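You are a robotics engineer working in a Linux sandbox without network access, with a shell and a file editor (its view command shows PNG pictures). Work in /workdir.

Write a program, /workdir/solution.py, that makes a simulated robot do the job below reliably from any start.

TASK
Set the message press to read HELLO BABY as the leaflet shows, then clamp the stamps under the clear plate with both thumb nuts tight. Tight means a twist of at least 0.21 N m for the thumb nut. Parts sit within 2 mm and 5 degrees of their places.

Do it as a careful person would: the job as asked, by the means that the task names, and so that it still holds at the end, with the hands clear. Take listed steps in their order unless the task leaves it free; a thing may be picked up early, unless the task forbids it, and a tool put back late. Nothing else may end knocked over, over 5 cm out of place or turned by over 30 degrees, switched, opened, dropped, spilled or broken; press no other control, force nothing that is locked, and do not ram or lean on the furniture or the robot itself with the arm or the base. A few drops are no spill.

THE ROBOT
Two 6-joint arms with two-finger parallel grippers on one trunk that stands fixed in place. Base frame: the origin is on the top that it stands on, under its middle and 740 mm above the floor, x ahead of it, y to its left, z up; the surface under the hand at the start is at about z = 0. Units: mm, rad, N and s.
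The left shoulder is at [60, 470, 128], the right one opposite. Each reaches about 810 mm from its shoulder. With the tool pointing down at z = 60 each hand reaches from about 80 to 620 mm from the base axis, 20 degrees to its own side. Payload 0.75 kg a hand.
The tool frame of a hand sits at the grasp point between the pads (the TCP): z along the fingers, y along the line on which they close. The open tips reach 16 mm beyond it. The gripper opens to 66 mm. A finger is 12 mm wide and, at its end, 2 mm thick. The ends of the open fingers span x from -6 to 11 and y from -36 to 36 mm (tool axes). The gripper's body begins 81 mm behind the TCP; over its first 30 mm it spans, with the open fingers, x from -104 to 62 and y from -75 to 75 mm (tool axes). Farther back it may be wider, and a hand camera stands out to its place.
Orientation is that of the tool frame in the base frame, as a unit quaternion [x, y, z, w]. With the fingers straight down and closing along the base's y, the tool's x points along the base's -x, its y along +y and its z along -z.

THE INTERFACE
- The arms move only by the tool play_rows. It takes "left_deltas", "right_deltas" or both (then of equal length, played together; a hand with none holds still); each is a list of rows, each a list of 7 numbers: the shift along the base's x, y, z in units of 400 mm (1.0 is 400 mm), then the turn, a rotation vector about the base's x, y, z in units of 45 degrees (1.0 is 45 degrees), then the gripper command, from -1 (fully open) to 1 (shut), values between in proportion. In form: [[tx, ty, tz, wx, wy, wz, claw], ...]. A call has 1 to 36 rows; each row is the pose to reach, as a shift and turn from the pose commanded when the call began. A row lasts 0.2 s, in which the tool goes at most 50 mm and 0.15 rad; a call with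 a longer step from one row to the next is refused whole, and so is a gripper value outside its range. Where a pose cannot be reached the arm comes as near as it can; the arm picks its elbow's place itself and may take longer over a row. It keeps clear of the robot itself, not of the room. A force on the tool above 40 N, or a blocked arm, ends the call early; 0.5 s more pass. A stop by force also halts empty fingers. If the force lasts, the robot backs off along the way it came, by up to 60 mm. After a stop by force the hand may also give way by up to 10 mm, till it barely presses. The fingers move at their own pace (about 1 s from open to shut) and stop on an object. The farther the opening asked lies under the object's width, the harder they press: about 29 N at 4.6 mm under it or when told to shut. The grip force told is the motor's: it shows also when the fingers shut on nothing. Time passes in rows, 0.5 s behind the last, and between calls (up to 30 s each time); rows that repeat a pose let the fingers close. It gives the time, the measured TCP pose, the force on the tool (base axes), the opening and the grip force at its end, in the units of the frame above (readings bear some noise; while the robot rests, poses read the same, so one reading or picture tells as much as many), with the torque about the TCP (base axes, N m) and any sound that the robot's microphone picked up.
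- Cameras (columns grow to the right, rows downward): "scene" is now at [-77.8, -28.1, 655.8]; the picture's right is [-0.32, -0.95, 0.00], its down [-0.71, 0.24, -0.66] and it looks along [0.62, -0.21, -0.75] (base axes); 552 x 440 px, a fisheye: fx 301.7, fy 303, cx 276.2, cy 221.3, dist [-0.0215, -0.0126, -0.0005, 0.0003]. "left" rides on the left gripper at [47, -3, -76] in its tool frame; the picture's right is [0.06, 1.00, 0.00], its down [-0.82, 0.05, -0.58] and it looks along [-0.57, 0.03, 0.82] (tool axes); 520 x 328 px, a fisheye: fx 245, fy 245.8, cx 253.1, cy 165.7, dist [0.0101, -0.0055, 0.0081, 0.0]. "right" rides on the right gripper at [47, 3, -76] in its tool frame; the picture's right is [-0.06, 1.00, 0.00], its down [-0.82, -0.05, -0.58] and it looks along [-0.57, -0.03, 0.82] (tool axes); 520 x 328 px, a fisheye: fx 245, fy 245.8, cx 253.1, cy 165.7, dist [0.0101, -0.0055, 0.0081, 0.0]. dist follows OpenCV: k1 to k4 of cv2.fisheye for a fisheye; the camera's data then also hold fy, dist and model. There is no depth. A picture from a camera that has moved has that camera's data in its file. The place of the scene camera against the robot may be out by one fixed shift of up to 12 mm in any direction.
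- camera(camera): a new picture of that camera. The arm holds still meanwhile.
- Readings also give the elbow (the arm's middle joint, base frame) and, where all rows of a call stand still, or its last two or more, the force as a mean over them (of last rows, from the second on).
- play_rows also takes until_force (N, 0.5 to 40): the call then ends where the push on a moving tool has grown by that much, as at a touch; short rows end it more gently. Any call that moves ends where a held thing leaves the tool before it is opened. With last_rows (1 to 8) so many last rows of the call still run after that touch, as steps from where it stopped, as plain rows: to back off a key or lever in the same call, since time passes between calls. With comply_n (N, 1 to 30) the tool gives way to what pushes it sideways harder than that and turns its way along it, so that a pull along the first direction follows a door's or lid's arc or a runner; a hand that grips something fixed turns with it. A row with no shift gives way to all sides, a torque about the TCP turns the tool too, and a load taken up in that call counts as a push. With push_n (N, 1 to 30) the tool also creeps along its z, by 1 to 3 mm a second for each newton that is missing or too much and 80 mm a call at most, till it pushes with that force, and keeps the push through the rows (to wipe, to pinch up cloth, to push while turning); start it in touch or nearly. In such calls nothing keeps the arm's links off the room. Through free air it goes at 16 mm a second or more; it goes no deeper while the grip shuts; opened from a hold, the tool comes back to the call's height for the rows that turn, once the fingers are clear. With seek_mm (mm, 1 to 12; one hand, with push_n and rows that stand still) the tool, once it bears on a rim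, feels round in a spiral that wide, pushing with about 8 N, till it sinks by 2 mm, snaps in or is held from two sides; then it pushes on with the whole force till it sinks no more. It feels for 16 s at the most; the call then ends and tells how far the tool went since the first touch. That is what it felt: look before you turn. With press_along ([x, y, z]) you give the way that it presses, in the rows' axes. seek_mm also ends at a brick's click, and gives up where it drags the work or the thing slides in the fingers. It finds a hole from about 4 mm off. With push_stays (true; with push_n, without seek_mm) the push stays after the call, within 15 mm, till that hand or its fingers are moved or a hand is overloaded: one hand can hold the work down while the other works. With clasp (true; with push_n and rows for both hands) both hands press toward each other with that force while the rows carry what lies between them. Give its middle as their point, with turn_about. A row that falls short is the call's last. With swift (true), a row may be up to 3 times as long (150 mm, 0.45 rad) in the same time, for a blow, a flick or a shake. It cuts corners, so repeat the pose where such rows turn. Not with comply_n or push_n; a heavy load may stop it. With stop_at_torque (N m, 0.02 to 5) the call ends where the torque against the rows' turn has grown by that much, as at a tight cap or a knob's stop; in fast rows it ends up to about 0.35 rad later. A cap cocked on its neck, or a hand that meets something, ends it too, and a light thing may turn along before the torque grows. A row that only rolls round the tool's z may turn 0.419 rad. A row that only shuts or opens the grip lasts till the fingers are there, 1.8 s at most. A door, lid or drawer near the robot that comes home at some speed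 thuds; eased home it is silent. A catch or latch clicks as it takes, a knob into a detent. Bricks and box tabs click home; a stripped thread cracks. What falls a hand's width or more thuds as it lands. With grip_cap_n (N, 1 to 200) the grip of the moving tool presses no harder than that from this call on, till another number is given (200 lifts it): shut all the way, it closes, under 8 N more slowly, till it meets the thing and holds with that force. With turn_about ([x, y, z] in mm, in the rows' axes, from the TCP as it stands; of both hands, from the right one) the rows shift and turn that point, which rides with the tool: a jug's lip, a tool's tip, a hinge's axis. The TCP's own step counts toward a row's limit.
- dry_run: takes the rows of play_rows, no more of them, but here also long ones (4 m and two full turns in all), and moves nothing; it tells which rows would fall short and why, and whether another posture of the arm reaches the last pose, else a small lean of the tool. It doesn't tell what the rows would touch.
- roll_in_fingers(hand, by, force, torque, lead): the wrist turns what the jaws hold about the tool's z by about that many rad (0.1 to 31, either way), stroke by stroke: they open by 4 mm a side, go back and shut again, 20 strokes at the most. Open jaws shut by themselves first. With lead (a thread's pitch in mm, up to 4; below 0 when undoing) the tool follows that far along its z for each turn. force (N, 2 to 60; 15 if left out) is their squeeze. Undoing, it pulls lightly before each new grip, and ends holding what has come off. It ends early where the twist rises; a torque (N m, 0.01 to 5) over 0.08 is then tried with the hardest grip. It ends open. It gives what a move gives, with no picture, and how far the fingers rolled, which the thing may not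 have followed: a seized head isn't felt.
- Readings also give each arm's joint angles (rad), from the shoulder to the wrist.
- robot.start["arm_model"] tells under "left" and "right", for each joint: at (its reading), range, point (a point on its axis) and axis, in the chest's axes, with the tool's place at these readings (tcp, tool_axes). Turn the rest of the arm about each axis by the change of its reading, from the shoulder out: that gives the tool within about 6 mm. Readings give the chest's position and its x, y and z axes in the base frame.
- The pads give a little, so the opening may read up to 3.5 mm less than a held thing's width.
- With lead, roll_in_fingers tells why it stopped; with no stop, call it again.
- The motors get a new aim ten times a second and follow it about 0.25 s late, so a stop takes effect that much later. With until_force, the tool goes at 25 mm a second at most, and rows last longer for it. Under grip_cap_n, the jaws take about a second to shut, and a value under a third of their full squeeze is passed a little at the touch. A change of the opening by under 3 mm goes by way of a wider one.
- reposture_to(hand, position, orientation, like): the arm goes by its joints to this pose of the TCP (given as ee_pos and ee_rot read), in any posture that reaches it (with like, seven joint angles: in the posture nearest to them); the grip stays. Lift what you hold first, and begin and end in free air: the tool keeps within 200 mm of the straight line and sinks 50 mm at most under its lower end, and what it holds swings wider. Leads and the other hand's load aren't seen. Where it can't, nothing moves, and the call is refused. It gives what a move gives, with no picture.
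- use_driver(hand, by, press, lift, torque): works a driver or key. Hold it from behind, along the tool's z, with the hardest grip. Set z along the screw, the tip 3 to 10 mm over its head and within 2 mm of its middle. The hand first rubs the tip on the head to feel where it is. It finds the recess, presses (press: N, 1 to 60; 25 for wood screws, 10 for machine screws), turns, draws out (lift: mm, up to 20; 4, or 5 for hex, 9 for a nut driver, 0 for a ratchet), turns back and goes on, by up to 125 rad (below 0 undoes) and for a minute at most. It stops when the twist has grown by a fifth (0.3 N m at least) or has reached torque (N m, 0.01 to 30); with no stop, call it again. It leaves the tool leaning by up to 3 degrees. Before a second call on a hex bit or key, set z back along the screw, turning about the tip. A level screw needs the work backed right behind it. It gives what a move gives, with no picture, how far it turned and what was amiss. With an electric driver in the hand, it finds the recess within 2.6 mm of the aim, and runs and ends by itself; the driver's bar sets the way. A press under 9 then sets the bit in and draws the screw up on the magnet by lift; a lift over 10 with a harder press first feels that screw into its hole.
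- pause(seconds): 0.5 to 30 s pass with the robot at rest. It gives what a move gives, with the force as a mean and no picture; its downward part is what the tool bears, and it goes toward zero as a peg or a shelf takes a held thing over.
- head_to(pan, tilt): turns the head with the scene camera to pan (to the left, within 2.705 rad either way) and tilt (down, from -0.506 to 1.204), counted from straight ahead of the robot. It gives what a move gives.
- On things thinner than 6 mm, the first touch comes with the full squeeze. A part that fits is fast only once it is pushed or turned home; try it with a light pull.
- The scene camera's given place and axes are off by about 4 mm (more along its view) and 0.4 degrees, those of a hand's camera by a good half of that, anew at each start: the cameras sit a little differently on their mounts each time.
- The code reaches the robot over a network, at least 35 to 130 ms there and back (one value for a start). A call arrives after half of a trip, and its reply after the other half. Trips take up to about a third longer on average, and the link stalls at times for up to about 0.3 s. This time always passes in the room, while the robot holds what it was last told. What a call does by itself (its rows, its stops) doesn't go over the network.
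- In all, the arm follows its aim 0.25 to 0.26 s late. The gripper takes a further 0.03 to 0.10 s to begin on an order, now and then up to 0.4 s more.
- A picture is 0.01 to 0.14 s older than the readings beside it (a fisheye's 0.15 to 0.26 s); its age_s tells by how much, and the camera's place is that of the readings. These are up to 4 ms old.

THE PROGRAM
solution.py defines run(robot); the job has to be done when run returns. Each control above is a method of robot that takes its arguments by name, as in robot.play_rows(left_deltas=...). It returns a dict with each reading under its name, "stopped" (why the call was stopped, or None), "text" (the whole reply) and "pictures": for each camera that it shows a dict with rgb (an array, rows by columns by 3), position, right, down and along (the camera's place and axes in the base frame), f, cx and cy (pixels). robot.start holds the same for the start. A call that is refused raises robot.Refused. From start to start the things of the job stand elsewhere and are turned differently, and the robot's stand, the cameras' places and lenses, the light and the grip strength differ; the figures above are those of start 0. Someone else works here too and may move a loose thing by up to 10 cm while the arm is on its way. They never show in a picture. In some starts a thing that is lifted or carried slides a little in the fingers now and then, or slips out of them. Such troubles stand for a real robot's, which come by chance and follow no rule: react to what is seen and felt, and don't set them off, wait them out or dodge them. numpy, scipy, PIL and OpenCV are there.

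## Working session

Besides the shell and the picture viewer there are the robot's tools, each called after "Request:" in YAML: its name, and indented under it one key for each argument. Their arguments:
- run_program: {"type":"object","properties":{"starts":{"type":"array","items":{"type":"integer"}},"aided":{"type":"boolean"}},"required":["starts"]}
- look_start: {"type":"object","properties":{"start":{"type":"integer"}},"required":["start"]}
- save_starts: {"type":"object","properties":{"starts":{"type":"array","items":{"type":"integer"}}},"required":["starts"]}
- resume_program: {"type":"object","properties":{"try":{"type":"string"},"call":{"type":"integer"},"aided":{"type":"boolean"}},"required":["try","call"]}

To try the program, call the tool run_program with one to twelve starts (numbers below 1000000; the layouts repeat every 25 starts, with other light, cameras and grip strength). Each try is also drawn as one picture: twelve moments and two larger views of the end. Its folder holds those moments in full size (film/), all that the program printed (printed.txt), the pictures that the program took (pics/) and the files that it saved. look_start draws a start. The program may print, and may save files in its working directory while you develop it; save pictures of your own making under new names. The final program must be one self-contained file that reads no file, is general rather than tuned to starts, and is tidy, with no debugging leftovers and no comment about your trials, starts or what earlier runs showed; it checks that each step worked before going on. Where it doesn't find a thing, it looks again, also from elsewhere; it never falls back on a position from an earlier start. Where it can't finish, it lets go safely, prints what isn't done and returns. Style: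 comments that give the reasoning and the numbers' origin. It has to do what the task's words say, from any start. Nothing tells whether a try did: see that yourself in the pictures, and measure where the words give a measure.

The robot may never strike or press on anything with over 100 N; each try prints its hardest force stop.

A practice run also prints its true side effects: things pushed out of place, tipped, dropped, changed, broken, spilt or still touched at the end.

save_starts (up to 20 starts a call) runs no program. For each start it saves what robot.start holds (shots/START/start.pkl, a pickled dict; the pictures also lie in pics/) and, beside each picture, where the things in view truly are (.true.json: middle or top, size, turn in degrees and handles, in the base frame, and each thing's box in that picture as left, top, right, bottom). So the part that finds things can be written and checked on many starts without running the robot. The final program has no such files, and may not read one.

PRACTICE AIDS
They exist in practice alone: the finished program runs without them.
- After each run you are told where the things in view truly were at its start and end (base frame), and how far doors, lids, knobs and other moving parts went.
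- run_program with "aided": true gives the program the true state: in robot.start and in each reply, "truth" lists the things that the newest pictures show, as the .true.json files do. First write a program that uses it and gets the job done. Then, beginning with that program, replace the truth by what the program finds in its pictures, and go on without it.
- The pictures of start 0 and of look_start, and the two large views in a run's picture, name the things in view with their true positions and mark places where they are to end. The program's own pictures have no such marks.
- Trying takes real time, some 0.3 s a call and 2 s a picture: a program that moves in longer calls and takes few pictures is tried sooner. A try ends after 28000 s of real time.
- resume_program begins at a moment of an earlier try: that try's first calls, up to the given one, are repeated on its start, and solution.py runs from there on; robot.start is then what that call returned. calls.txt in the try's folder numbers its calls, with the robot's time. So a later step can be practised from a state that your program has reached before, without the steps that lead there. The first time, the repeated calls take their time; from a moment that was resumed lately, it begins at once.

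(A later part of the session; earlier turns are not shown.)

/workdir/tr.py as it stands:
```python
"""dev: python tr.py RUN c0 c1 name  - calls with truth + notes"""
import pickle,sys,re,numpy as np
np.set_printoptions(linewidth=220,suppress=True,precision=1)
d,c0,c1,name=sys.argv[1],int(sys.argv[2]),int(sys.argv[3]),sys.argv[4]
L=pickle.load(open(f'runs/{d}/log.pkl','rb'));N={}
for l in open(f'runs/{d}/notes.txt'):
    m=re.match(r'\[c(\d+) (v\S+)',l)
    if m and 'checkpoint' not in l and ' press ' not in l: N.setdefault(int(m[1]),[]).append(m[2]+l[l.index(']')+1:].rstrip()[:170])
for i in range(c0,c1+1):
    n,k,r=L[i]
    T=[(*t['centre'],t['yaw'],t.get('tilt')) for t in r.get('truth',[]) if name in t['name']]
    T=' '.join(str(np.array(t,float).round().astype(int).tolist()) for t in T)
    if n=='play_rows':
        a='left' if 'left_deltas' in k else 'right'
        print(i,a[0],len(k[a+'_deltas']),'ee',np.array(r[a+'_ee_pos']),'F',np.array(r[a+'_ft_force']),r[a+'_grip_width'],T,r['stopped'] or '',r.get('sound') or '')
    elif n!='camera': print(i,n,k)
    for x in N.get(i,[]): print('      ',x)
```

```bash
cd /workdir; grep -E "MOVE|TROUBLE|regrip" runs/017_start35/notes.txt | cut -c1-190 | head -120; cat runs/017_start35/printed.txt | tail -20; for d in runs/017*; do echo $d $(tail -1 $d/calls.txt | cut -c1-60); done
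```

```text
[c59 v24 t125] MOVE stamp H [ 341.63 -295.83    0.11] right 1.57 40.7 True [266.54 -68.84]
[c76 v30 t147] MOVE stamp E [ 347.75 -372.29    0.08] right 1.16 40.7 True [266.61 -94.41]
[c95 v37 t172] MOVE stamp L [ 423.55 -247.04    0.15] right 1.16 40.7 True [ 266.68 -119.98]
[c112 v43 t199] MOVE stamp [189.16  16.2   11.51] right 20.04 40.7 False [106.5  20. ]
[c130 v47 t238] MOVE stamp [105.87  20.22   9.52] right 19.31 40.7 False [120.  20.]
[c133 v48 t247] MOVE stamp L [104.03  20.46  11.02] right 19.59 40.7 False [120.  20.]
[c136 v49 t259] TROUBLE the stamp L is no longer where it was
[c148 v54 t285] MOVE stamp [131.3   20.33  11.11] right 18.55 40.7 False [113.25  28.31]
[c165 v57 t326] MOVE stamp [112.54  27.68  10.04] left 19.69 40.7 False [120.  40.]
[c187 v61 t372] MOVE stamp [122.01  38.25  -6.59] right 1.56 40.7 True [ 266.75 -145.55]
[c191 v62 t385] MOVE stamp [126.97  49.73  11.08] right 18.17 40.7 False [113.25  28.31]
[c210 v66 t423] MOVE stamp [114.44  29.19   7.12] left 19.58 40.7 False [120.  40.]
[c229 v69 t464] MOVE stamp [119.36  39.13  -6.66] right 1.56 40.7 True [ 266.75 -145.55]
[c233 v70 t477] MOVE stamp [123.91  45.15  13.67] right 18.59 36.5 False [113.25  28.31]
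[c236 v71 t485] MOVE stamp L [125.57  51.29  11.27] right 18.17 40.7 False [113.25  28.31]
[c253 v74 t520] MOVE stamp L [111.19  30.71   9.94] left 19.64 40.7 False [120.  20.]
[c272 v78 t562] MOVE stamp L [120.43  18.78  -0.55] right 1.79 40.7 True [ 266.75 -145.55]
[c290 v84 t590] MOVE stamp O [120.64 -75.39   0.14] right 1.14 40.7 True [ 266.82 -171.12]
[c307 v90 t615] MOVE stamp B [ 427.41 -458.7     0.05] right 1.06 40.7 True [222.68 -81.75]
[c324 v96 t638] MOVE stamp A [ 344.79 -176.7     0.21] right 1.04 40.7 True [ 222.75 -107.32]
[c341 v102 t659] MOVE stamp B [117.31 193.91   0.13] left 5.54 40.7 False [120. 100.]
[c357 v105 t687] MOVE stamp B [118.55  99.05  -0.3 ] right 1.74 40.7 True [ 222.82 -132.89]
[c377 v112 t717] MOVE stamp Y [284.49 267.86   0.09] left 5.82 40.7 False [120. -20.]
[c393 v115 t748] MOVE stamp Y [120.22 -19.14  -1.29] right 1.7 40.7 True [ 222.89 -158.46]
[c415 v123 t782] MOVE plate [409.26  44.9    0.67] right 2.48 42.4 True [ 244.73 -120.04]
[c438 v132 t828] MOVE nut [ 115.26 -276.84    0.26] right 0.4 41.4 True [244.5  -36.04]
[c462 v139 t874] regrip [-0.58 83.51 43.  ] 0.73 14.49 25.3 -2.59 -0.4
[c469 v140 t889] regrip [-0.77 83.25 41.58] 0.09 14.31 25.5 -2.57 -0.51
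[c476 v141 t905] regrip [-0.42 83.57 41.49] 0.22 15.82 25.3 -2.6 -0.33
[c483 v142 t920] regrip [-0.51 83.45 39.71] 0.68 15.48 25.7 -2.6 0.8
[c503 v143 t956] regrip [-0.32 83.9  40.27] 0.29 16.44 25.2 -2.61 0.43
[c520 v144 t987] regrip [-0.57 83.43 37.79] 0.57 15.04 25.3 -2.59 0.34
[c540 v145 t1023] regrip [-0.66 83.38 36.9 ] 0.5 15.17 25.2 -2.59 -0.24
[c572 v146 t1066] regrip [-0.36 83.75 38.02] 0.34 6.04 25.4 -2.43 0.27
[c577 v146 t1073] MOVE nut [ 480.15 -347.03    0.22] right 0.48 41.4 True [ 244.96 -204.04]
[c601 v153 t1116] regrip [ -0.54 -84.14  42.44] 0.63 3.36 25.2 -2.6 -2.23
[c608 v154 t1132] regrip [ -0.36 -84.26  43.39] 0.73 2.73 25.3 -2.59 -0.72
[c615 v155 t1149] regrip [ -0.11 -84.26  42.98] 0.78 2.97 25.2 -2.59 -2.01
[c622 v156 t1166] regrip [ -0.66 -84.41  40.07] 0.79 3.29 25.6 -2.6 -0.77
[c642 v157 t1202] regrip [ -0.25 -84.38  40.83] 0.91 3.7 25.2 -2.61 -2.69
[c650 v158 t1219] regrip [ -0.36 -84.25  39.91] 0.68 3.2 25.2 -2.6 -1.83
[c670 v159 t1255] regrip [ -0.7  -84.45  37.32] 0.9 3.0 25.5 -2.6 -1.58
[c716 v160 t1323] regrip [ -0.22 -84.19  38.93] 0.81 11.11 25.2 -2.73 -0.14
[c724 v161 t1335] regrip [-0.43 83.45 36.23] 0.61 4.13 25.1 -2.4 -2.46
the stamp L is no longer where it was
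the nut at y = 84 withstands 0.51 N m
the nut at y = -84 withstands 0.39 N m
the nut at y = -84 withstands 0.41 N m
the nut at y = 84 withstands 0.57 N m
DONE
runs/017_start28 509 958.8 s play_rows
runs/017_start32 500 897.0 s play_rows
runs/017_start35 750 1372.3 s play_rows
runs/017_start38 461 788.9 s play_rows
runs/017_start41 492 1027.1 s play_rows
runs/017_start42 539 1051.0 s play_rows
runs/017_start43 454 900.5 s play_rows
runs/017_start45 485 846.9 s play_rows
runs/017_start46 514 892.2 s play_rows
runs/017_start47 454 814.9 s play_rows
runs/017_start48 462 823.9 s play_rows
runs/017_start49 465 925.9 s play_rows
```

```bash
cd /workdir; grep TROUBLE runs/016*/notes.txt runs/017*/notes.txt | cut -c1-170; cat an49.py
```

```text
runs/016_start33/notes.txt:[c220 v82 t381] TROUBLE the plate is no longer where it was
runs/016_start33/notes.txt:[c391 v114 t721] TROUBLE the right arm was stopped: stopped in row 10 (right hand): the torque grew by the amount asked; the commanded pose is 
runs/016_start34/notes.txt:[c179 v71 t319] TROUBLE the stamp B is no longer where it was
runs/016_start35/notes.txt:[c125 v49 t222] TROUBLE the stamp is no longer where it was
runs/016_start35/notes.txt:[c167 v63 t337] TROUBLE the fingers met something above the stamp L
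runs/016_start35/notes.txt:[c315 v119 t568] TROUBLE the fingers find no room at the stamp H
runs/016_start36/notes.txt:[c92 v37 t163] TROUBLE the right arm does not reach [219.  33.  61.]
runs/016_start36/notes.txt:[c184 v69 t300] TROUBLE the left arm was stopped: out of reach
runs/016_start36/notes.txt:[c235 v86 t423] TROUBLE the nut is no longer where it was
runs/016_start41/notes.txt:[c61 v25 t136] TROUBLE the stamp H is no longer where it was
runs/016_start41/notes.txt:[c139 v52 t264] TROUBLE the left arm was stopped: out of reach
runs/016_start41/notes.txt:[c142 v52 t276] TROUBLE the left arm was stopped: out of reach
runs/016_start41/notes.txt:[c145 v52 t285] TROUBLE the left arm was stopped: out of reach
runs/016_start41/notes.txt:[c148 v52 t297] TROUBLE the left arm was stopped: out of reach
runs/016_start41/notes.txt:[c151 v52 t307] TROUBLE the left arm was stopped: out of reach
runs/016_start41/notes.txt:[c154 v52 t318] TROUBLE the left arm was stopped: out of reach
runs/016_start42/notes.txt:[c151 v61 t260] TROUBLE the left arm does not reach [271. -29.  59.]
runs/017_start35/notes.txt:[c136 v49 t259] TROUBLE the stamp L is no longer where it was
runs/017_start38/notes.txt:[c226 v88 t340] TROUBLE the stamp B is no longer where it was
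runs/017_start41/notes.txt:[c131 v48 t253] TROUBLE the left arm was stopped: out of reach
runs/017_start41/notes.txt:[c136 v48 t267] TROUBLE the left arm was stopped: out of reach
runs/017_start42/notes.txt:[c84 v32 t183] TROUBLE the fingers met something above the stamp E
runs/017_start42/notes.txt:[c125 v45 t251] TROUBLE the stamp L is no longer where it was
runs/017_start42/notes.txt:[c188 v61 t364] TROUBLE the left arm does not reach [271. -28.  60.]
runs/017_start43/notes.txt:[c247 v91 t450] TROUBLE the nut is no longer where it was
runs/017_start45/notes.txt:[c200 v74 t333] TROUBLE the fingers met something above the stamp B
runs/017_start45/notes.txt:[c206 v75 t346] TROUBLE the fingers met something above the stamp B
runs/017_start45/notes.txt:[c454 v133 t789] TROUBLE the right arm was stopped: stopped in row 10 (right hand): the torque grew by the amount asked; the commanded pose is 
runs/017_start46/notes.txt:[c168 v68 t250] TROUBLE the stamp L does not go into its place
runs/017_start47/notes.txt:[c62 v25 t132] TROUBLE the stamp H is no longer where it was
runs/017_start47/notes.txt:[c192 v71 t313] TROUBLE the stamp A lies too deep in the fingers
runs/017_start47/notes.txt:[c424 v125 t758] TROUBLE the right arm was stopped: stopped in row 10 (right hand): the torque grew by the amount asked; the commanded pose is 
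runs/017_start48/notes.txt:[c173 v67 t271] TROUBLE the stamp B is no longer where it was
runs/017_start49/notes.txt:[c69 v27 t153] TROUBLE the stamp H lies too deep in the fingers
import pickle,glob,re,numpy as np
np.set_printoptions(linewidth=220,suppress=True,precision=1)
free=[];push=[]
for d in sorted(glob.glob('runs/017*')):
    L=pickle.load(open(d+'/log.pkl','rb'));k=0
    F=lambda c:L[c][2][('left' if 'left_deltas' in L[c][1] else 'right')+'_ft_force'][2]
    for l in open(d+'/notes.txt'):
        m=re.match(r'\[c(\d+) \S+ \S+\] +(\S+)(.*)',l);c=int(m[1])
        if m[2]=='MOVE': cur=m[3].split()[0]
        if m[2] in('gripped','regrip'): free.append((F(c-1),m[2]=='regrip'))
        if m[2]=='attempt': k=0;free.append((F(c-1),2)) if m[3].split()[0]=='0' else 0
        if m[2]=='insert':
            v=np.array(re.findall(r'-?\d+\.?\d*',m[3]),float);push.append((('stamp','nut','plate').index(cur),k,v[2],F(c-1),v[6],np.hypot(*v[:2])));k+=1
free=np.array(free);push=np.array(push)
for k in range(3): print(k,np.percentile(free[free[:,1]==k,0],[0,5,50,95,99,100]))
for kind,entry in enumerate((5.1,4.4,15.5)):
    S=push[push[:,0]==kind];out=S[:,2]>entry-2.1
    for k in range(3):
        for name,s in(('out',out),('in',~out)):
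            X=S[s&(S[:,1]==k)]
            if len(X): print(kind,k,name,len(X),'F',np.percentile(X[:,3],[0,10,50,90,100]),'z',np.percentile(X[:,2],[0,10,50,90,100]),'lat',np.percentile(X[:,5],[10,50,90]))
```

```bash
cd /workdir; python tr.py 017_start35 108 275 "letter l" | cut -c1-220
```

```text
108 r 2 ee [ 265.  -123.5   42.8] F [-1.6 -0.1  8.9] 24.8 [181, 13, 11, -55, 90] [268, -130, 22, -91, 1]  
       v42   load 0.52 0.52 [-0.09  0.31 -0.03 13.95  3.55  1.43] 24.8
       v42 insert [  0.62   0.31   0.57  25.31 -10.37  -1.09] 2.8
110 r 2 ee [ 264.6 -124.3   39.1] F [0.  1.  3.2] 33.7 [181, 13, 11, -55, 90] [268, -130, 22, -90, 0]  
111 r 5 ee [ 264.9 -124.4   74.2] F [-0.5  0.5 -3.8] 33.7 [181, 13, 11, -55, 90] [268, -130, 22, -90, 0]  
       v43 seated? stamp L L 0.97 0.75 [ 0.08 -0.21  0.03 -6.08  1.38  1.15]
       v43 MOVE stamp [189.16  16.2   11.51] right 20.04 40.7 False [106.5  20. ]
113 r 36 ee [174.3  29.4  77. ] F [ -2.1 -10.   -0.2] 40.7 [181, 13, 11, -55, 90] [268, -130, 22, -90, 0]  
114 r 5 ee [174.1  31.   56.9] F [0.4 1.6 4. ] 40.7 [181, 13, 11, -55, 90] [268, -130, 22, -90, 0]  
       v44   upright Y Y 0.64 0.24 0.09
       v44   upright Y Y 0.59 0.32 0.81
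       v44   tipped [(0.97, None, [-0.7, 0.7, -0.0]), (0.83, None, [-0.7, 0.7, 0.0]), (0.83, None, [-0.7, 0.7, 0.0]), (0.71, None, [-0.7, -0.7, 0.0])]
       v44 measure stamp [-3.37  3.23  0.98 28.45  0.98 -4.43]
116 r 4 ee [170.8  27.9  50.6] F [ 2.1 11.9 -1.2] 40.7 [181, 13, 11, -55, 90] [268, -130, 22, -90, 0]  
       v45   upright Y Y 0.66 0.22 0.55
       v45   upright Y Y 0.6 0.26 1.32
       v45   tipped [(0.93, None, [-0.7, 0.7, 0.0]), (0.78, None, [-0.7, 0.7, 0.0]), (0.78, None, [-0.7, 0.7, 0.0]), (0.78, None, [-0.7, 0.7, 0.0])]
       v45 measure stamp [ 0.38  2.18  0.9  10.6  13.79 -2.47]
118 r 5 ee [171.1  29.7  28.2] F [-0.8  1.8  3.3] 40.7 [181, 13, 11, -55, 90] [268, -130, 22, -90, 0]  
119 r 2 ee [171.9  29.9  28.2] F [-0.2  0.2  5.5] 24.8 [183, 14, 11, 49, 90] [268, -130, 22, -90, 0]  
       v45 gripped stamp 24.8 1.32
120 r 5 ee [171.6  28.6  52.2] F [ 0.1  1.2 -4.5] 24.8 [182, 12, 35, 70, 90] [268, -130, 22, -90, 0]  
       v46   load 0.72 0.5 [  0.08   1.46  -1.86   4.69  11.71 -10.02] 24.8
122 r 24 ee [121.   21.7  92.5] F [ 1.2  4.8 -2.6] 24.8 [119, 11, 73, -172, 90] [268, -130, 22, -90, 0]  
123 r 5 ee [121.5  24.   51.8] F [-0.6  0.7  2.9] 24.8 [120, 14, 32, -110, 90] [268, -130, 22, -90, 0]  
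       v47   load 0.69 0.74 [-0.12  2.72  0.1  29.83  4.17  0.47] 24.8
125 r 5 ee [121.9  22.5  31.4] F [0.  1.6 1.8] 24.8 [119, 12, 12, -30, 91] [268, -130, 22, -90, 0]  
       v47   down 1 0.31
126 r 3 ee [121.9  22.3  30.4] F [-0.1  2.9  7.5] 24.8 [119, 12, 11, -34, 91] [268, -130, 22, -90, 0]  
       v47   down 4 2.47
127 r 3 ee [121.9  23.2  30.3] F [-0.8  1.2 10.4] 24.8 [119, 13, 11, -38, 91] [268, -130, 22, -90, 0]  
       v47   down 7 5.48
128 r 3 ee [120.8  22.4  30.8] F [-0.5  0.7 -3.1] 24.8 [118, 12, 12, -22, 91] [268, -130, 22, -90, 0]  
129 r 2 ee [121.3  22.6  31.1] F [ 0.5  2.6 -3.1] 33.7 [118, 12, 11, 178, 90] [268, -130, 22, -90, 0]  
130 r 5 ee [121.3  22.5  62.3] F [-0.5  0.  -4.2] 33.7 [118, 12, 11, 178, 90] [268, -130, 22, -90, 0]  
       v47 MOVE stamp [105.87  20.22   9.52] right 19.31 40.7 False [120.  20.]
131 r 31 ee [128.9  18.2  71. ] F [-5.2 -9.2  0.5] 40.7 [118, 12, 11, 178, 90] [268, -130, 22, -90, 0]  
132 r 5 ee [128.9  18.5  39.6] F [1.1 1.8 2.8] 40.7 [118, 12, 11, 178, 90] [268, -130, 22, -90, 0]  
       v48   tipped [(1.25, 'L', [1.0, 0.0, -0.0]), (0.7, None, [1.0, -0.0, 0.0]), (0.62, None, [1.0, -0.2, -0.0]), (0.6, None, [-1.0, -0.0, 0.0])]
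       v48 measure stamp L [ -0.23  -1.4   -1.83 -10.94 -22.65   0.92]
       v48 MOVE stamp L [104.03  20.46  11.02] right 19.59 40.7 False [120.  20.]
134 r 30 ee [129.   20.6  65.7] F [ 2.7  4.7 -2.7] 40.7 [118, 12, 11, 178, 90] [268, -130, 22, -90, 0]  
135 r 5 ee [128.8  20.5  42.8] F [-0.1  1.8  2.7] 40.7 [118, 12, 11, 178, 90] [268, -130, 22, -90, 0]  
       v49   upright L L 0.28 0.56 7.26
       v49   upright L L 0.28 0.56 7.29
       v49 measure stamp L None
       v49 TROUBLE the stamp L is no longer where it was
137 r 2 ee [128.8  20.4  42.1] F [0.4 0.4 2.9] 40.7 [118, 12, 11, 178, 90] [268, -130, 22, -90, 0]  
138 r 5 ee [127.9  21.2  77.2] F [ 0.4  0.1 -4.8] 40.7 [118, 12, 11, 178, 90] [268, -130, 22, -90, 0]  
139 r 13 ee [ 93.1  16.3 167.1] F [ 0.7  2.6 -3.6] 65.6 [118, 12, 11, 178, 90] [268, -130, 22, -90, 0]  
       v50 stock [('stamp', [308.0, 582.0], 0.03), ('stamp', [258.0, 582.0], 0.029), ('stamp', [344.0, 580.0], 0.021), ('stamp', [220.0, 574.0], 0.024), ('stamp', [108.0, 20.0], 0.
141 r 8 ee [204.6 -63.1 112.5] F [ 2.4  9.9 -0.1] 65.6 [118, 12, 11, 178, 90] [268, -130, 22, -90, 0]  
       v51 measure stamp None
       v51 measure nut None
143 r 8 ee [97.2 16.3 96.3] F [  1.  -10.   -0.7] 65.6 [118, 12, 11, 178, 90] [268, -130, 22, -90, 0]  
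       v52   upright L L 0.28 0.2 0.31
       v52   upright L L 0.28 0.2 0.59
       v52   tipped [(0.39, None, [1.0, -0.1, -0.0]), (0.38, None, [1.0, -0.3, 0.0]), (0.38, None, [0.8, 0.6, 0.0]), (0.35, None, [1.0, -0.2, -0.0])]
       v52 measure stamp None
       v52 measure nut None
145 r 12 ee [ 99.3 -15.4  91. ] F [ 0.5  7.6 -1.1] 65.6 [118, 12, 11, 178, 90] [268, -130, 22, -90, 0]  
       v53   upright Y Y 0.53 0.22 0.07
       v53   upright Y Y 0.53 0.19 0.26
       v53 measure stamp None
       v53 measure nut None
147 r 29 ee [108.4  -0.7  94.3] F [-0.9  1.7  2.7] 65.6 [118, 12, 11, 178, 90] [268, -130, 22, -90, 0]  
       v54   upright L L 0.57 0.46 0.98
       v54   upright L L 0.57 0.43 1.77
       v54   tipped [(0.66, None, [-1.0, 0.0, 0.0]), (0.52, None, [1.0, -0.1, 0.0]), (0.5, None, [-0.0, 0.0, -1.0]), (0.5, None, [-1.0, -0.0, 0.0])]
       v54 measure stamp [   23.3      0.33     9.2  -1186.04 -1195.73  1170.75]
       v54 MOVE stamp [131.3   20.33  11.11] right 18.55 40.7 False [113.25  28.31]
149 r 36 ee [117.   22.5  79.6] F [ -0.5 -10.3  -0.3] 40.7 [118, 12, 11, 178, 90] [268, -130, 22, -90, 0]  
150 r 3 ee [117.1  22.8  79.6] F [ -1.2 -10.    0.3] 40.7 [118, 12, 11, 178, 90] [268, -130, 22, -90, 0]  
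151 r 5 ee [117.2  21.7  55.6] F [-0.6  0.1  2.9] 40.7 [118, 12, 11, 178, 90] [268, -130, 22, -90, 0]  
       v55   upright V V 0.56 0.15 0.07
       v55   upright V V 0.55 0.15 0.18
       v55   tipped [(0.68, None, [-1.0, -0.0, 0.0]), (0.37, None, [-0.6, 0.8, -0.0]), (0.34, None, [0.9, 0.5, 0.0]), (0.32, None, [0.8, 0.6, 0.0])]
       v55 measure stamp [  1.09   0.57   0.32  18.69 -44.7  -11.56]
153 r 5 ee [116.6  21.3  28.9] F [-0.3  1.5  2.5] 40.7 [118, 12, 11, 178, 90] [268, -130, 22, -90, 0]  
154 r 2 ee [116.8  20.8  27. ] F [-1.2 -2.3  3.5] 24.9 [118, 11, 11, 86, 90] [268, -130, 22, -90, 0]  
       v55 gripped stamp 24.9 -1.75
155 r 5 ee [117.3  22.   53.6] F [-0.3  0.  -4.8] 24.9 [119, 12, 38, -45, 90] [268, -130, 22, -90, 0]  
       v56   load 0.36 0.62 [  0.15   3.27   0.36 311.33 -10.36   8.46] 24.9
157 r 36 ee [117.6  44.2  89.4] F [ -2.1 -12.8  -2.4] 24.9 [123, 32, 77, 53, 70] [268, -130, 22, -90, 0]  
158 r 3 ee [117.7  44.3  89.4] F [ -1.5 -10.7  -0.8] 24.9 [123, 32, 77, 53, 70] [268, -130, 22, -90, 0]  
159 r 5 ee [118.3  44.   44.4] F [0.  2.4 2.2] 24.9 [123, 32, 32, 53, 70] [268, -130, 22, -90, 0]  
       v57   load 0.59 0.51 [ 0.64  1.6  -1.6   1.31 -9.59  8.3 ] 24.9
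161 r 4 ee [117.6  44.9  24.8] F [0.9 0.7 6. ] 24.9 [122, 33, 12, 54, 70] [268, -130, 22, -90, 0]  
       v57   down 1 0.46
162 r 3 ee [117.5  45.4  24.5] F [0.6 4.1 8.8] 24.8 [122, 33, 12, 56, 70] [268, -130, 22, -90, 0]  
       v57   down 4 3.29
163 r 2 ee [117.4  45.7  24.7] F [ 0.9 -3.  -3.2] 24.8 [122, 34, 12, 56, 70] [268, -130, 22, -90, 0]  
164 r 2 ee [117.6  46.3  26.6] F [ 0.  -5.9 -3.4] 34.2 [119, 28, 11, 56, 90] [268, -130, 22, -90, 0]  
165 r 5 ee [116.5  46.5  55.3] F [ 0.3  0.  -4.9] 34.2 [119, 28, 11, 56, 90] [268, -130, 22, -90, 0]  
       v57 MOVE stamp [112.54  27.68  10.04] left 19.69 40.7 False [120.  40.]
166 r 36 ee [ 299.5 -474.7  226.4] F [-5.4  0.3 -3.6] 65.8 [119, 28, 11, 56, 90] [268, -130, 22, -90, 0]  
167 r 3 ee [ 300.9 -476.6  227.1] F [-4.5  1.8 -3.9] 65.8 [119, 28, 11, 56, 90] [268, -130, 22, -90, 0]  
168 l 18 ee [119.3  42.   67.3] F [-2.   6.9  0.8] 40.9 [119, 28, 11, 56, 90] [268, -130, 22, -90, 0]  
169 l 5 ee [115.8  44.7  39. ] F [ 0.3 -1.1  3.8] 40.9 [119, 28, 11, 56, 90] [268, -130, 22, -90, 0]  
       v58   upright Y Y 0.63 0.19 0.09
       v58   upright Y L 0.47 0.31 0.52
       v58   tipped [(0.79, None, [0.5, 0.9, -0.0]), (0.71, None, [-0.5, -0.9, -0.0]), (0.71, None, [-0.5, -0.9, -0.0]), (0.71, None, [-0.5, -0.9, -0.0])]
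       v58 measure stamp [ -0.28   1.66  -4.11 -13.5   22.88  -9.17]
171 l 4 ee [114.2  38.3  38.3] F [-2.6  5.4  2.5] 40.9 [119, 28, 11, 56, 90] [268, -130, 22, -90, 0]  
       v59   upright L L 0.48 0.19 0.01
       v59   upright L F 0.45 0.23 0.04
       v59   tipped [(0.76, None, [0.5, 0.9, -0.0]), (0.69, None, [-0.5, -0.9, -0.0]), (0.69, None, [-0.5, -0.9, -0.0]), (0.69, None, [-0.5, -0.9, -0.0])]
       v59 measure stamp [  0.12   3.68   0.85   3.83 -22.12  -9.3 ]
173 l 5 ee [113.1  40.2  10.6] F [0.8 0.  3.7] 40.9 [119, 28, 11, 56, 90] [268, -130, 22, -90, 0]  
174 l 2 ee [112.6  40.7   9.5] F [-0.2  0.3  2.9] 25.0 [118, 28, 11, 77, 90] [268, -130, 22, -90, 0]  
       v59 gripped stamp 25.0 -1.36
175 l 5 ee [114.5  38.9  37.3] F [ 0.2 -0.5 -5.3] 25.0 [118, 27, 39, 132, 90] [268, -130, 22, -90, 0]  
       v60   load 0.7 0.5 [ -0.36  -0.72  -1.78 -10.28  12.32  -3.97] 25.0
177 l 31 ee [111.5  42.4  78.5] F [-0.2 -1.1  2.8] 25.0 [120, 33, 79, 61, 179] [268, -130, 22, -90, 0]  
178 l 5 ee [111.3  43.1  39.2] F [ 1.  -0.5  3.1] 25.0 [123, 32, 39, 62, 178] [268, -130, 22, -90, 0]  
       v61   load 0.76 0.78 [ 0.09  0.87 -0.27  1.35 -0.32  1.72] 25.0
180 l 4 ee [109.2  41.8  19.2] F [-0.4 -0.6  4. ] 25.0 [122, 31, 18, 61, 178] [268, -130, 22, -90, 0]  
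       v61   down 1 0.31
181 l 3 ee [109.2  42.2  17. ] F [ 0.7 -0.7  2.7] 25.0 [122, 31, 16, 61, 178] [268, -130, 22, -90, 0]  
       v61   down 4 1.32
182 l 3 ee [109.2  42.5  14.7] F [-0.3 -1.   3.3] 25.0 [122, 31, 13, 61, 178] [268, -130, 22, -90, 0]  
       v61   down 7 1.51
183 l 3 ee [108.8  43.1  12.7] F [-0.1  1.3  6.8] 25.0 [122, 32, 11, 61, 178] [268, -130, 22, -90, 0]  
       v61   down 10 1.95
184 l 3 ee [109.   42.1  12.6] F [-2.4  3.8  9.3] 25.0 [122, 31, 11, 61, 177] [268, -130, 22, -90, 0]  
       v61   down 13 5.29
185 l 3 ee [111.1  41.3  12.9] F [-0.6  1.5 -4.8] 25.0 [124, 30, 12, 61, 178] [268, -130, 22, -90, 0]  
186 l 2 ee [111.9  40.4  14.1] F [-0.1 -2.3 -2.4] 34.0 [124, 31, 11, 61, 180] [268, -130, 22, -90, 0]  
187 l 5 ee [111.8  41.9  45.6] F [-1.5  1.1 -5.3] 34.0 [124, 31, 11, 61, 180] [268, -130, 22, -90, 0]  
       v61 MOVE stamp [122.01  38.25  -6.59] right 1.56 40.7 True [ 266.75 -145.55]
188 l 25 ee [292.7 482.8 225.8] F [-4.  -0.4 -4.5] 65.9 [124, 31, 11, 61, 180] [268, -130, 22, -90, 0]  
189 r 19 ee [120.   42.5  77. ] F [ -0.6 -11.8  -1. ] 41.1 [124, 31, 11, 61, 180] [268, -130, 22, -90, 0]  
190 r 5 ee [120.3  44.2  49.6] F [-0.3  1.8  2.8] 41.1 [124, 31, 11, 61, 180] [268, -130, 22, -90, 0]  
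       v62   upright L L 0.62 0.37 0.79
       v62   upright L L 0.59 0.41 1.57
       v62   tipped [(0.66, None, [-0.5, -0.9, -0.0]), (0.66, None, [-0.5, -0.9, 0.0]), (0.59, None, [-0.0, -0.0, -1.0]), (0.58, None, [-0.0, -0.0, -1.0])]
       v62 measure stamp [    1.47   -12.37    11.84 -1584.84   -12.      24.15]
       v62 MOVE stamp [126.97  49.73  11.08] right 18.17 40.7 False [113.25  28.31]
192 r 5 ee [117.4  43.5  74.8] F [ 1.3 12.8 -0.3] 41.1 [124, 31, 11, 61, 180] [268, -130, 22, -90, 0]  
193 r 4 ee [117.3  42.8  55.5] F [0.  1.6 3.5] 41.1 [124, 31, 11, 61, 180] [268, -130, 22, -90, 0]  
       v63   upright L L 0.65 0.16 0.05
       v63   upright L L 0.65 0.17 0.11
       v63   tipped [(0.83, None, [-0.5, -0.9, -0.0]), (0.66, None, [-0.0, -0.0, -1.0]), (0.65, None, [0.0, -0.0, -1.0]), (0.62, None, [0.0, 0.0, -1.0])]
       v63 measure stamp [ -0.1    4.71  -0.18 -10.9  -12.15  10.05]
195 r 3 ee [117.   43.1  50. ] F [0.2 2.1 2.9] 41.1 [124, 31, 11, 61, 180] [268, -130, 22, -90, 0]  
       v64   upright Y Y 0.48 0.19 0.12
       v64   upright Y Y 0.43 0.2 0.18
       v64   tipped [(0.83, None, [-0.5, -0.9, -0.0]), (0.66, None, [-0.0, -0.0, -1.0]), (0.66, None, [-0.0, -0.0, -1.0]), (0.6, None, [-0.5, -0.9, -0.0])]
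       v64 measure stamp [ -0.54   3.62  -0.15 -15.93  13.19   0.49]
197 r 5 ee [118.   43.5  27.2] F [0.9 2.  3.2] 41.1 [124, 31, 11, 61, 180] [268, -130, 22, -90, 0]  
198 r 2 ee [117.7  43.   25.8] F [-0.3 -1.3  4.6] 24.6 [124, 31, 11, 61, 180] [268, -130, 22, -90, 0]  
       v64 gripped stamp 24.6 0.37
199 r 5 ee [116.8  43.3  52.3] F [ 0.4  0.6 -5. ] 24.6 [123, 31, 37, 61, 180] [268, -130, 22, -90, 0]  
       v65   load 0.77 0.71 [  0.14  -0.29   1.13 -18.62   3.78  -7.13] 24.6
201 r 36 ee [113.5  38.8  91.7] F [ -1.7 -10.5  -1.5] 24.6 [121, 30, 77, -120, 178] [268, -130, 22, -90, 0]  
202 r 1 ee [113.5  38.9  91.8] F [ -0.5 -11.5  -1.7] 24.6 [121, 30, 77, -120, 178] [268, -130, 22, -90, 0]  
203 r 5 ee [114.7  38.5  49. ] F [1.2 1.1 2.5] 24.6 [123, 30, 34, -121, 177] [268, -130, 22, -90, 0]  
       v66   load 0.63 0.65 [ -0.21   0.33  -0.12 -15.69   4.39  -4.96] 24.6
205 r 5 ee [114.3  37.8  28. ] F [0.3 1.4 3. ] 24.6 [122, 30, 13, -120, 176] [268, -130, 22, -90, 0]  
       v66   down 1 -0.51
206 r 3 ee [114.   37.9  26.3] F [0.1 1.1 5.4] 24.6 [122, 30, 12, -120, 176] [268, -130, 22, -90, 0]  
       v66   down 4 0.94
207 r 3 ee [114.   38.4  25.8] F [0.3 3.1 8.1] 24.6 [122, 31, 11, -120, 178] [268, -130, 22, -90, 0]  
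       v66   down 7 2.84
208 r 2 ee [114.   38.8  26.1] F [ 0.5  1.1 -2.9] 24.6 [122, 31, 12, -120, 178] [268, -130, 22, -90, 0]  
209 r 2 ee [113.4  39.1  26.3] F [ 0.   0.1 -3.6] 33.8 [122, 31, 11, -119, 180] [268, -130, 22, -90, 0]  
210 r 5 ee [113.5  37.4  57.9] F [ 0.3  0.1 -4.9] 33.8 [122, 31, 11, -119, 180] [268, -130, 22, -90, 0]  
       v66 MOVE stamp [114.44  29.19   7.12] left 19.58 40.7 False [120.  40.]
211 r 36 ee [ 300.1 -475.2  223.6] F [-5.   0.4 -5.2] 65.9 [122, 31, 11, -119, 180] [268, -130, 22, -90, 0]  
212 r 3 ee [ 301.  -477.4  224.1] F [-5.2  1.3 -3.8] 65.9 [122, 31, 11, -119, 180] [268, -130, 22, -90, 0]  
213 l 18 ee [119.1  44.2  66. ] F [-1.9  6.6  1. ] 41.2 [122, 31, 11, -119, 180] [268, -130, 22, -90, 0]  
214 l 5 ee [117.8  43.9  36.9] F [ 0.  -0.9  2.9] 41.2 [122, 31, 11, -119, 180] [268, -130, 22, -90, 0]  
       v67   upright L L 0.72 0.34 0.01
       v67   upright L L 0.72 0.34 0.04
       v67   tipped [(0.76, None, [0.5, 0.9, -0.0]), (0.63, None, [0.5, 0.9, -0.0]), (0.58, None, [0.5, 0.9, -0.0]), (0.56, None, [-0.0, 0.0, -1.0])]
       v67 measure stamp [  1.36   0.5    2.97 -35.58 -25.37 -11.54]
216 l 5 ee [118.2  46.3   9.1] F [ 0.6 -0.6  3.2] 41.2 [122, 31, 11, -119, 180] [268, -130, 22, -90, 0]  
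217 l 2 ee [118.   47.2   7.9] F [-2.3  2.1  2.4] 24.5 [122, 31, 11, -119, 180] [268, -130, 22, -90, 0]  
       v67 gripped stamp 24.5 -2.09
218 l 5 ee [120.9  45.4  35.6] F [ 0.5  0.5 -5.4] 24.5 [123, 30, 40, -120, 180] [268, -130, 22, -90, 0]  
       v68   load 0.53 0.59 [ 0.08 -1.91  0.06  4.26  2.4  -0.7 ] 24.5
220 l 31 ee [111.7  41.7  76.5] F [ 0.1 -0.9  2.4] 24.5 [121, 33, 73, -124, 89] [268, -130, 22, -90, 0]  
221 l 5 ee [110.2  40.5  38. ] F [0.9 0.  2.4] 24.5 [122, 31, 34, -90, 88] [268, -130, 22, -90, 0]  
       v69   load 0.58 0.92 [-0.21  3.75 -4.41 65.76 -1.34 -0.24] 24.5
223 l 5 ee [111.6  42.1  22.4] F [-0.9  5.   1.7] 24.5 [123, 34, 17, 29, 92] [268, -130, 22, -90, 0]  
       v69   down 1 0.19
224 l 3 ee [111.3  41.9  19.3] F [0.  0.4 3.4] 24.5 [123, 34, 14, 32, 92] [268, -130, 22, -90, 0]  
       v69   down 4 -0.1
225 l 3 ee [110.7  41.4  17.2] F [0.9 0.7 4.4] 24.5 [123, 33, 12, 29, 92] [268, -130, 22, -90, 0]  
       v69   down 7 0.87
226 l 3 ee [110.4  40.3  16.8] F [0.6 2.  7.1] 24.5 [123, 32, 11, 23, 91] [268, -130, 22, -90, 0]  
       v69   down 10 3.38
227 l 2 ee [110.3  40.8  17. ] F [ 0.5 -0.1 -3.7] 24.5 [123, 33, 12, 25, 92] [268, -130, 22, -90, 0]  
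228 l 2 ee [110.6  40.6  17.8] F [ 1.6 -0.6 -4.5] 33.7 [122, 33, 11, -118, 90] [268, -130, 22, -90, 0]  
229 l 5 ee [111.5  41.1  49.8] F [-0.5  0.3 -5.3] 33.7 [122, 33, 11, -118, 90] [268, -130, 22, -90, 0]  
       v69 MOVE stamp [119.36  39.13  -6.66] right 1.56 40.7 True [ 266.75 -145.55]
230 l 25 ee [293.3 483.6 225.4] F [-4.2 -0.6 -2.8] 65.8 [122, 33, 11, -118, 90] [268, -130, 22, -90, 0]  
231 r 19 ee [116.   42.6  77.2] F [ -0.2 -10.5  -0.4] 40.5 [122, 33, 11, -118, 90] [268, -130, 22, -90, 0]  
232 r 5 ee [118.2  45.   50.6] F [-0.9  1.5  2.8] 40.5 [122, 33, 11, -118, 90] [268, -130, 22, -90, 0]  
       v70   upright L L 0.64 0.27 0.18
       v70   upright L L 0.64 0.27 0.41
       v70   tipped [(0.46, None, [-0.5, -0.9, -0.0]), (0.46, None, [0.9, -0.5, 0.0]), (0.46, None, [-0.9, 0.5, 0.0]), (0.4, None, [-0.5, -0.9, -0.0])]
       v70 measure stamp [   -0.97    -7.41    17.39 -1228.92 -1241.24 -1176.33]
       v70 MOVE stamp [123.91  45.15  13.67] right 18.59 36.5 False [113.25  28.31]
234 r 5 ee [114.   39.1  76.8] F [ 1.9 12.3 -0.8] 36.6 [122, 33, 11, -118, 90] [268, -130, 22, -90, 0]  
235 r 4 ee [114.7  38.   57.9] F [-0.5 -0.8  2.6] 36.6 [122, 33, 11, -118, 90] [268, -130, 22, -90, 0]  
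       v71   upright L L 0.54 0.29 0.43
       v71   upright L L 0.54 0.3 0.76
       v71   tipped [(0.94, 'L', [-0.5, -0.9, -0.0]), (0.94, 'L', [-0.5, -0.9, -0.0]), (0.92, 'L', [-0.5, -0.9, -0.0]), (0.7, None, [0.5, 0.9, -0.0])]
       v71 measure stamp L [   -5.56     1.6     -5.98    -6.99    19.53 -1567.01]
       v71 MOVE stamp L [125.57  51.29  11.27] right 18.17 40.7 False [113.25  28.31]
237 r 5 ee [115.6  45.5  76.7] F [ -1.9 -10.8  -1.1] 40.7 [122, 33, 11, -118, 90] [268, -130, 22, -90, 0]  
238 r 5 ee [115.8  44.7  56.4] F [0.1 1.  4. ] 40.7 [122, 33, 11, -118, 90] [268, -130, 22, -90, 0]  
       v72   upright L L 0.6 0.3 0.74
       v72   upright L L 0.54 0.31 1.52
       v72   tipped [(0.88, None, [-0.5, -0.9, -0.0]), (0.42, None, [0.5, 0.9, 0.0]), (0.37, None, [0.3, 1.0, 0.0]), (0.37, None, [-0.5, -0.9, 0.0])]
       v72 measure stamp L [  0.62  -2.83   0.18  19.51 -19.61   1.42]
240 r 5 ee [116.9  43.7  26.1] F [0.  0.9 2.1] 40.7 [122, 33, 11, -118, 90] [268, -130, 22, -90, 0]  
241 r 2 ee [116.9  43.5  24.5] F [0.9 4.9 5.6] 24.5 [123, 32, 11, 149, 90] [268, -130, 22, -90, 0]  
       v72 gripped stamp L 24.5 -1.69
242 r 5 ee [116.1  44.4  51.9] F [ 1.3  2.3 -3.4] 24.5 [123, 33, 39, -131, 90] [268, -130, 22, -90, 0]  
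       v73   load 0.84 0.85 [ -0.26   1.99   0.16 -13.32   7.9   -0.91] 24.5
244 r 36 ee [119.8  38.1  87.5] F [ -0.9 -12.6  -1.5] 24.5 [127, 28, 75, 19, 89] [268, -130, 22, -90, 0]  
245 r 1 ee [119.8  38.3  87.6] F [ -1.3 -11.8  -1.8] 24.5 [127, 28, 75, 20, 89] [268, -130, 22, -90, 0]  
246 r 5 ee [110.6  40.3  47.7] F [0.7 1.9 3.1] 24.5 [118, 31, 35, 47, 89] [268, -130, 22, -90, 0]  
       v74   load 0.8 0.81 [-0.08 -0.6  -0.23 -4.55  2.03 -3.68] 24.5
248 r 5 ee [112.1  40.3  25.2] F [-0.9 -0.2  3.1] 24.5 [119, 31, 12, 63, 89] [268, -130, 22, -90, 0]  
       v74   down 1 -0.87
249 r 3 ee [112.2  40.6  24. ] F [-0.1  0.7  5.3] 24.5 [119, 31, 11, 65, 89] [268, -130, 22, -90, 0]  
       v74   down 4 1.33
250 r 3 ee [112.2  40.7  23.9] F [ 0.  -1.3  9.5] 24.5 [119, 32, 11, 67, 89] [268, -130, 22, -90, 0]  
       v74   down 7 4.33
251 r 3 ee [112.8  41.7  26. ] F [-0.5 -2.9 -3. ] 24.5 [120, 32, 13, 62, 89] [268, -130, 22, -90, 0]  
252 r 2 ee [112.3  41.9  26.6] F [-0.3 -2.7 -3.4] 33.7 [121, 35, 11, 62, 90] [268, -130, 22, -90, 0]  
253 r 5 ee [112.7  39.9  56.3] F [-0.3  0.1 -3.3] 33.7 [121, 35, 11, 62, 90] [268, -130, 22, -90, 0]  
       v74 MOVE stamp L [111.19  30.71   9.94] left 19.64 40.7 False [120.  20.]
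254 r 36 ee [ 298.9 -473.7  224.2] F [-4.5  0.4 -3.7] 65.7 [121, 35, 11, 62, 90] [268, -130, 22, -90, 0]  
255 r 3 ee [ 300.6 -476.1  225.1] F [-1.4  0.6 -2. ] 65.7 [121, 35, 11, 62, 90] [268, -130, 22, -90, 0]  
256 l 25 ee [109.6  45.1  68. ] F [-2.   4.9  1.8] 40.8 [121, 35, 11, 62, 90] [268, -130, 22, -90, 0]  
257 l 5 ee [107.8  44.6  40.8] F [ 1.5 -0.9  3.4] 40.8 [121, 35, 11, 62, 90] [268, -130, 22, -90, 0]  
       v75   tipped [(1.12, 'L', [0.5, 0.9, 0.0]), (1.01, 'L', [0.6, 0.8, 0.0]), (0.97, 'L', [0.5, 0.9, 0.0]), (0.95, 'L', [0.4, 0.9, 0.0])]
       v75 measure stamp L [-1.08 -1.43  5.96 -6.2  26.31  9.29]
259 l 4 ee [111.1  49.6  42.2] F [ 2.1 -6.1 -3.6] 40.8 [121, 35, 11, 62, 90] [268, -130, 22, -90, 0]  
       v76   tipped [(1.16, 'L', [0.5, 0.8, 0.0]), (1.02, 'L', [0.5, 0.8, 0.0]), (0.99, 'L', [0.5, 0.9, 0.0]), (0.95, 'L', [0.5, 0.9, 0.0])]
       v76 measure stamp L [  0.62  -2.86   1.2   -6.35 -62.97   7.45]
261 l 5 ee [112.6  51.4  12.3] F [-0.7  0.   3.3] 40.8 [121, 35, 11, 62, 90] [268, -130, 22, -90, 0]  
262 l 2 ee [112.7  51.4  12. ] F [-0.9 -0.6  3.5] 24.9 [120, 35, 11, 172, 90] [268, -130, 22, -90, 0]  
       v76 gripped stamp L 24.9 -1.35
263 l 5 ee [115.2  50.   38.7] F [-0.8  0.  -4.9] 24.9 [122, 34, 39, -129, 90] [268, -130, 22, -90, 0]  
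       v77   load 0.79 0.8 [-0.11  2.91 -0.14 23.89  5.85 -3.91] 24.9
265 l 26 ee [133.7  12.9  75.7] F [-2.4  8.8 -1.1] 24.9 [122, 10, 75, 179, 1] [268, -130, 22, -90, 0]  
266 l 5 ee [130.8  13.1  33.8] F [ 1.  -0.9  1.9] 24.9 [119, 9, 32, 179, 0] [268, -130, 22, -90, 0]  
       v78   load 0.83 0.9 [-0.05 -0.22 -0.79 21.5  -2.2   6.89] 24.9
268 l 5 ee [130.5  13.   12.3] F [-0.6  2.3  2.1] 24.9 [119, 8, 11, 179, 1] [268, -130, 22, -90, 0]  
       v78   down 1 0.2
269 l 3 ee [130.5  12.7  12.3] F [ 0.6 -0.3  5.7] 24.9 [119, 7, 11, 179, 1] [268, -130, 22, -90, 0]  
       v78   down 4 3.26
270 l 2 ee [132.3  13.5  12.4] F [ 0.9 -1.9 -2.7] 24.9 [121, 8, 11, 179, 1] [268, -130, 22, -90, 0]  
271 l 2 ee [132.5  13.3  12.5] F [ 0.7 -1.4 -3.2] 33.9 [121, 8, 11, 179, 0] [268, -130, 22, -90, 0]  
272 l 5 ee [131.9  14.3  43.5] F [-0.1  0.3 -4.7] 33.9 [121, 8, 11, 179, 0] [268, -130, 22, -90, 0]  
       v78 MOVE stamp L [120.43  18.78  -0.55] right 1.79 40.7 True [ 266.75 -145.55]
273 l 18 ee [292.4 482.8 223.5] F [-4.9 -1.3 -3.4] 65.8 [121, 8, 11, 179, 0] [268, -130, 22, -90, 0]  
274 r 18 ee [118.9  20.5  78. ] F [ -0.4 -11.   -1.1] 40.8 [121, 8, 11, 179, 0] [268, -130, 22, -90, 0]  
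275 r 5 ee [117.8  22.7  54.5] F [-0.2  2.   2.9] 40.8 [121, 8, 11, 179, 0] [268, -130, 22, -90, 0]  
```

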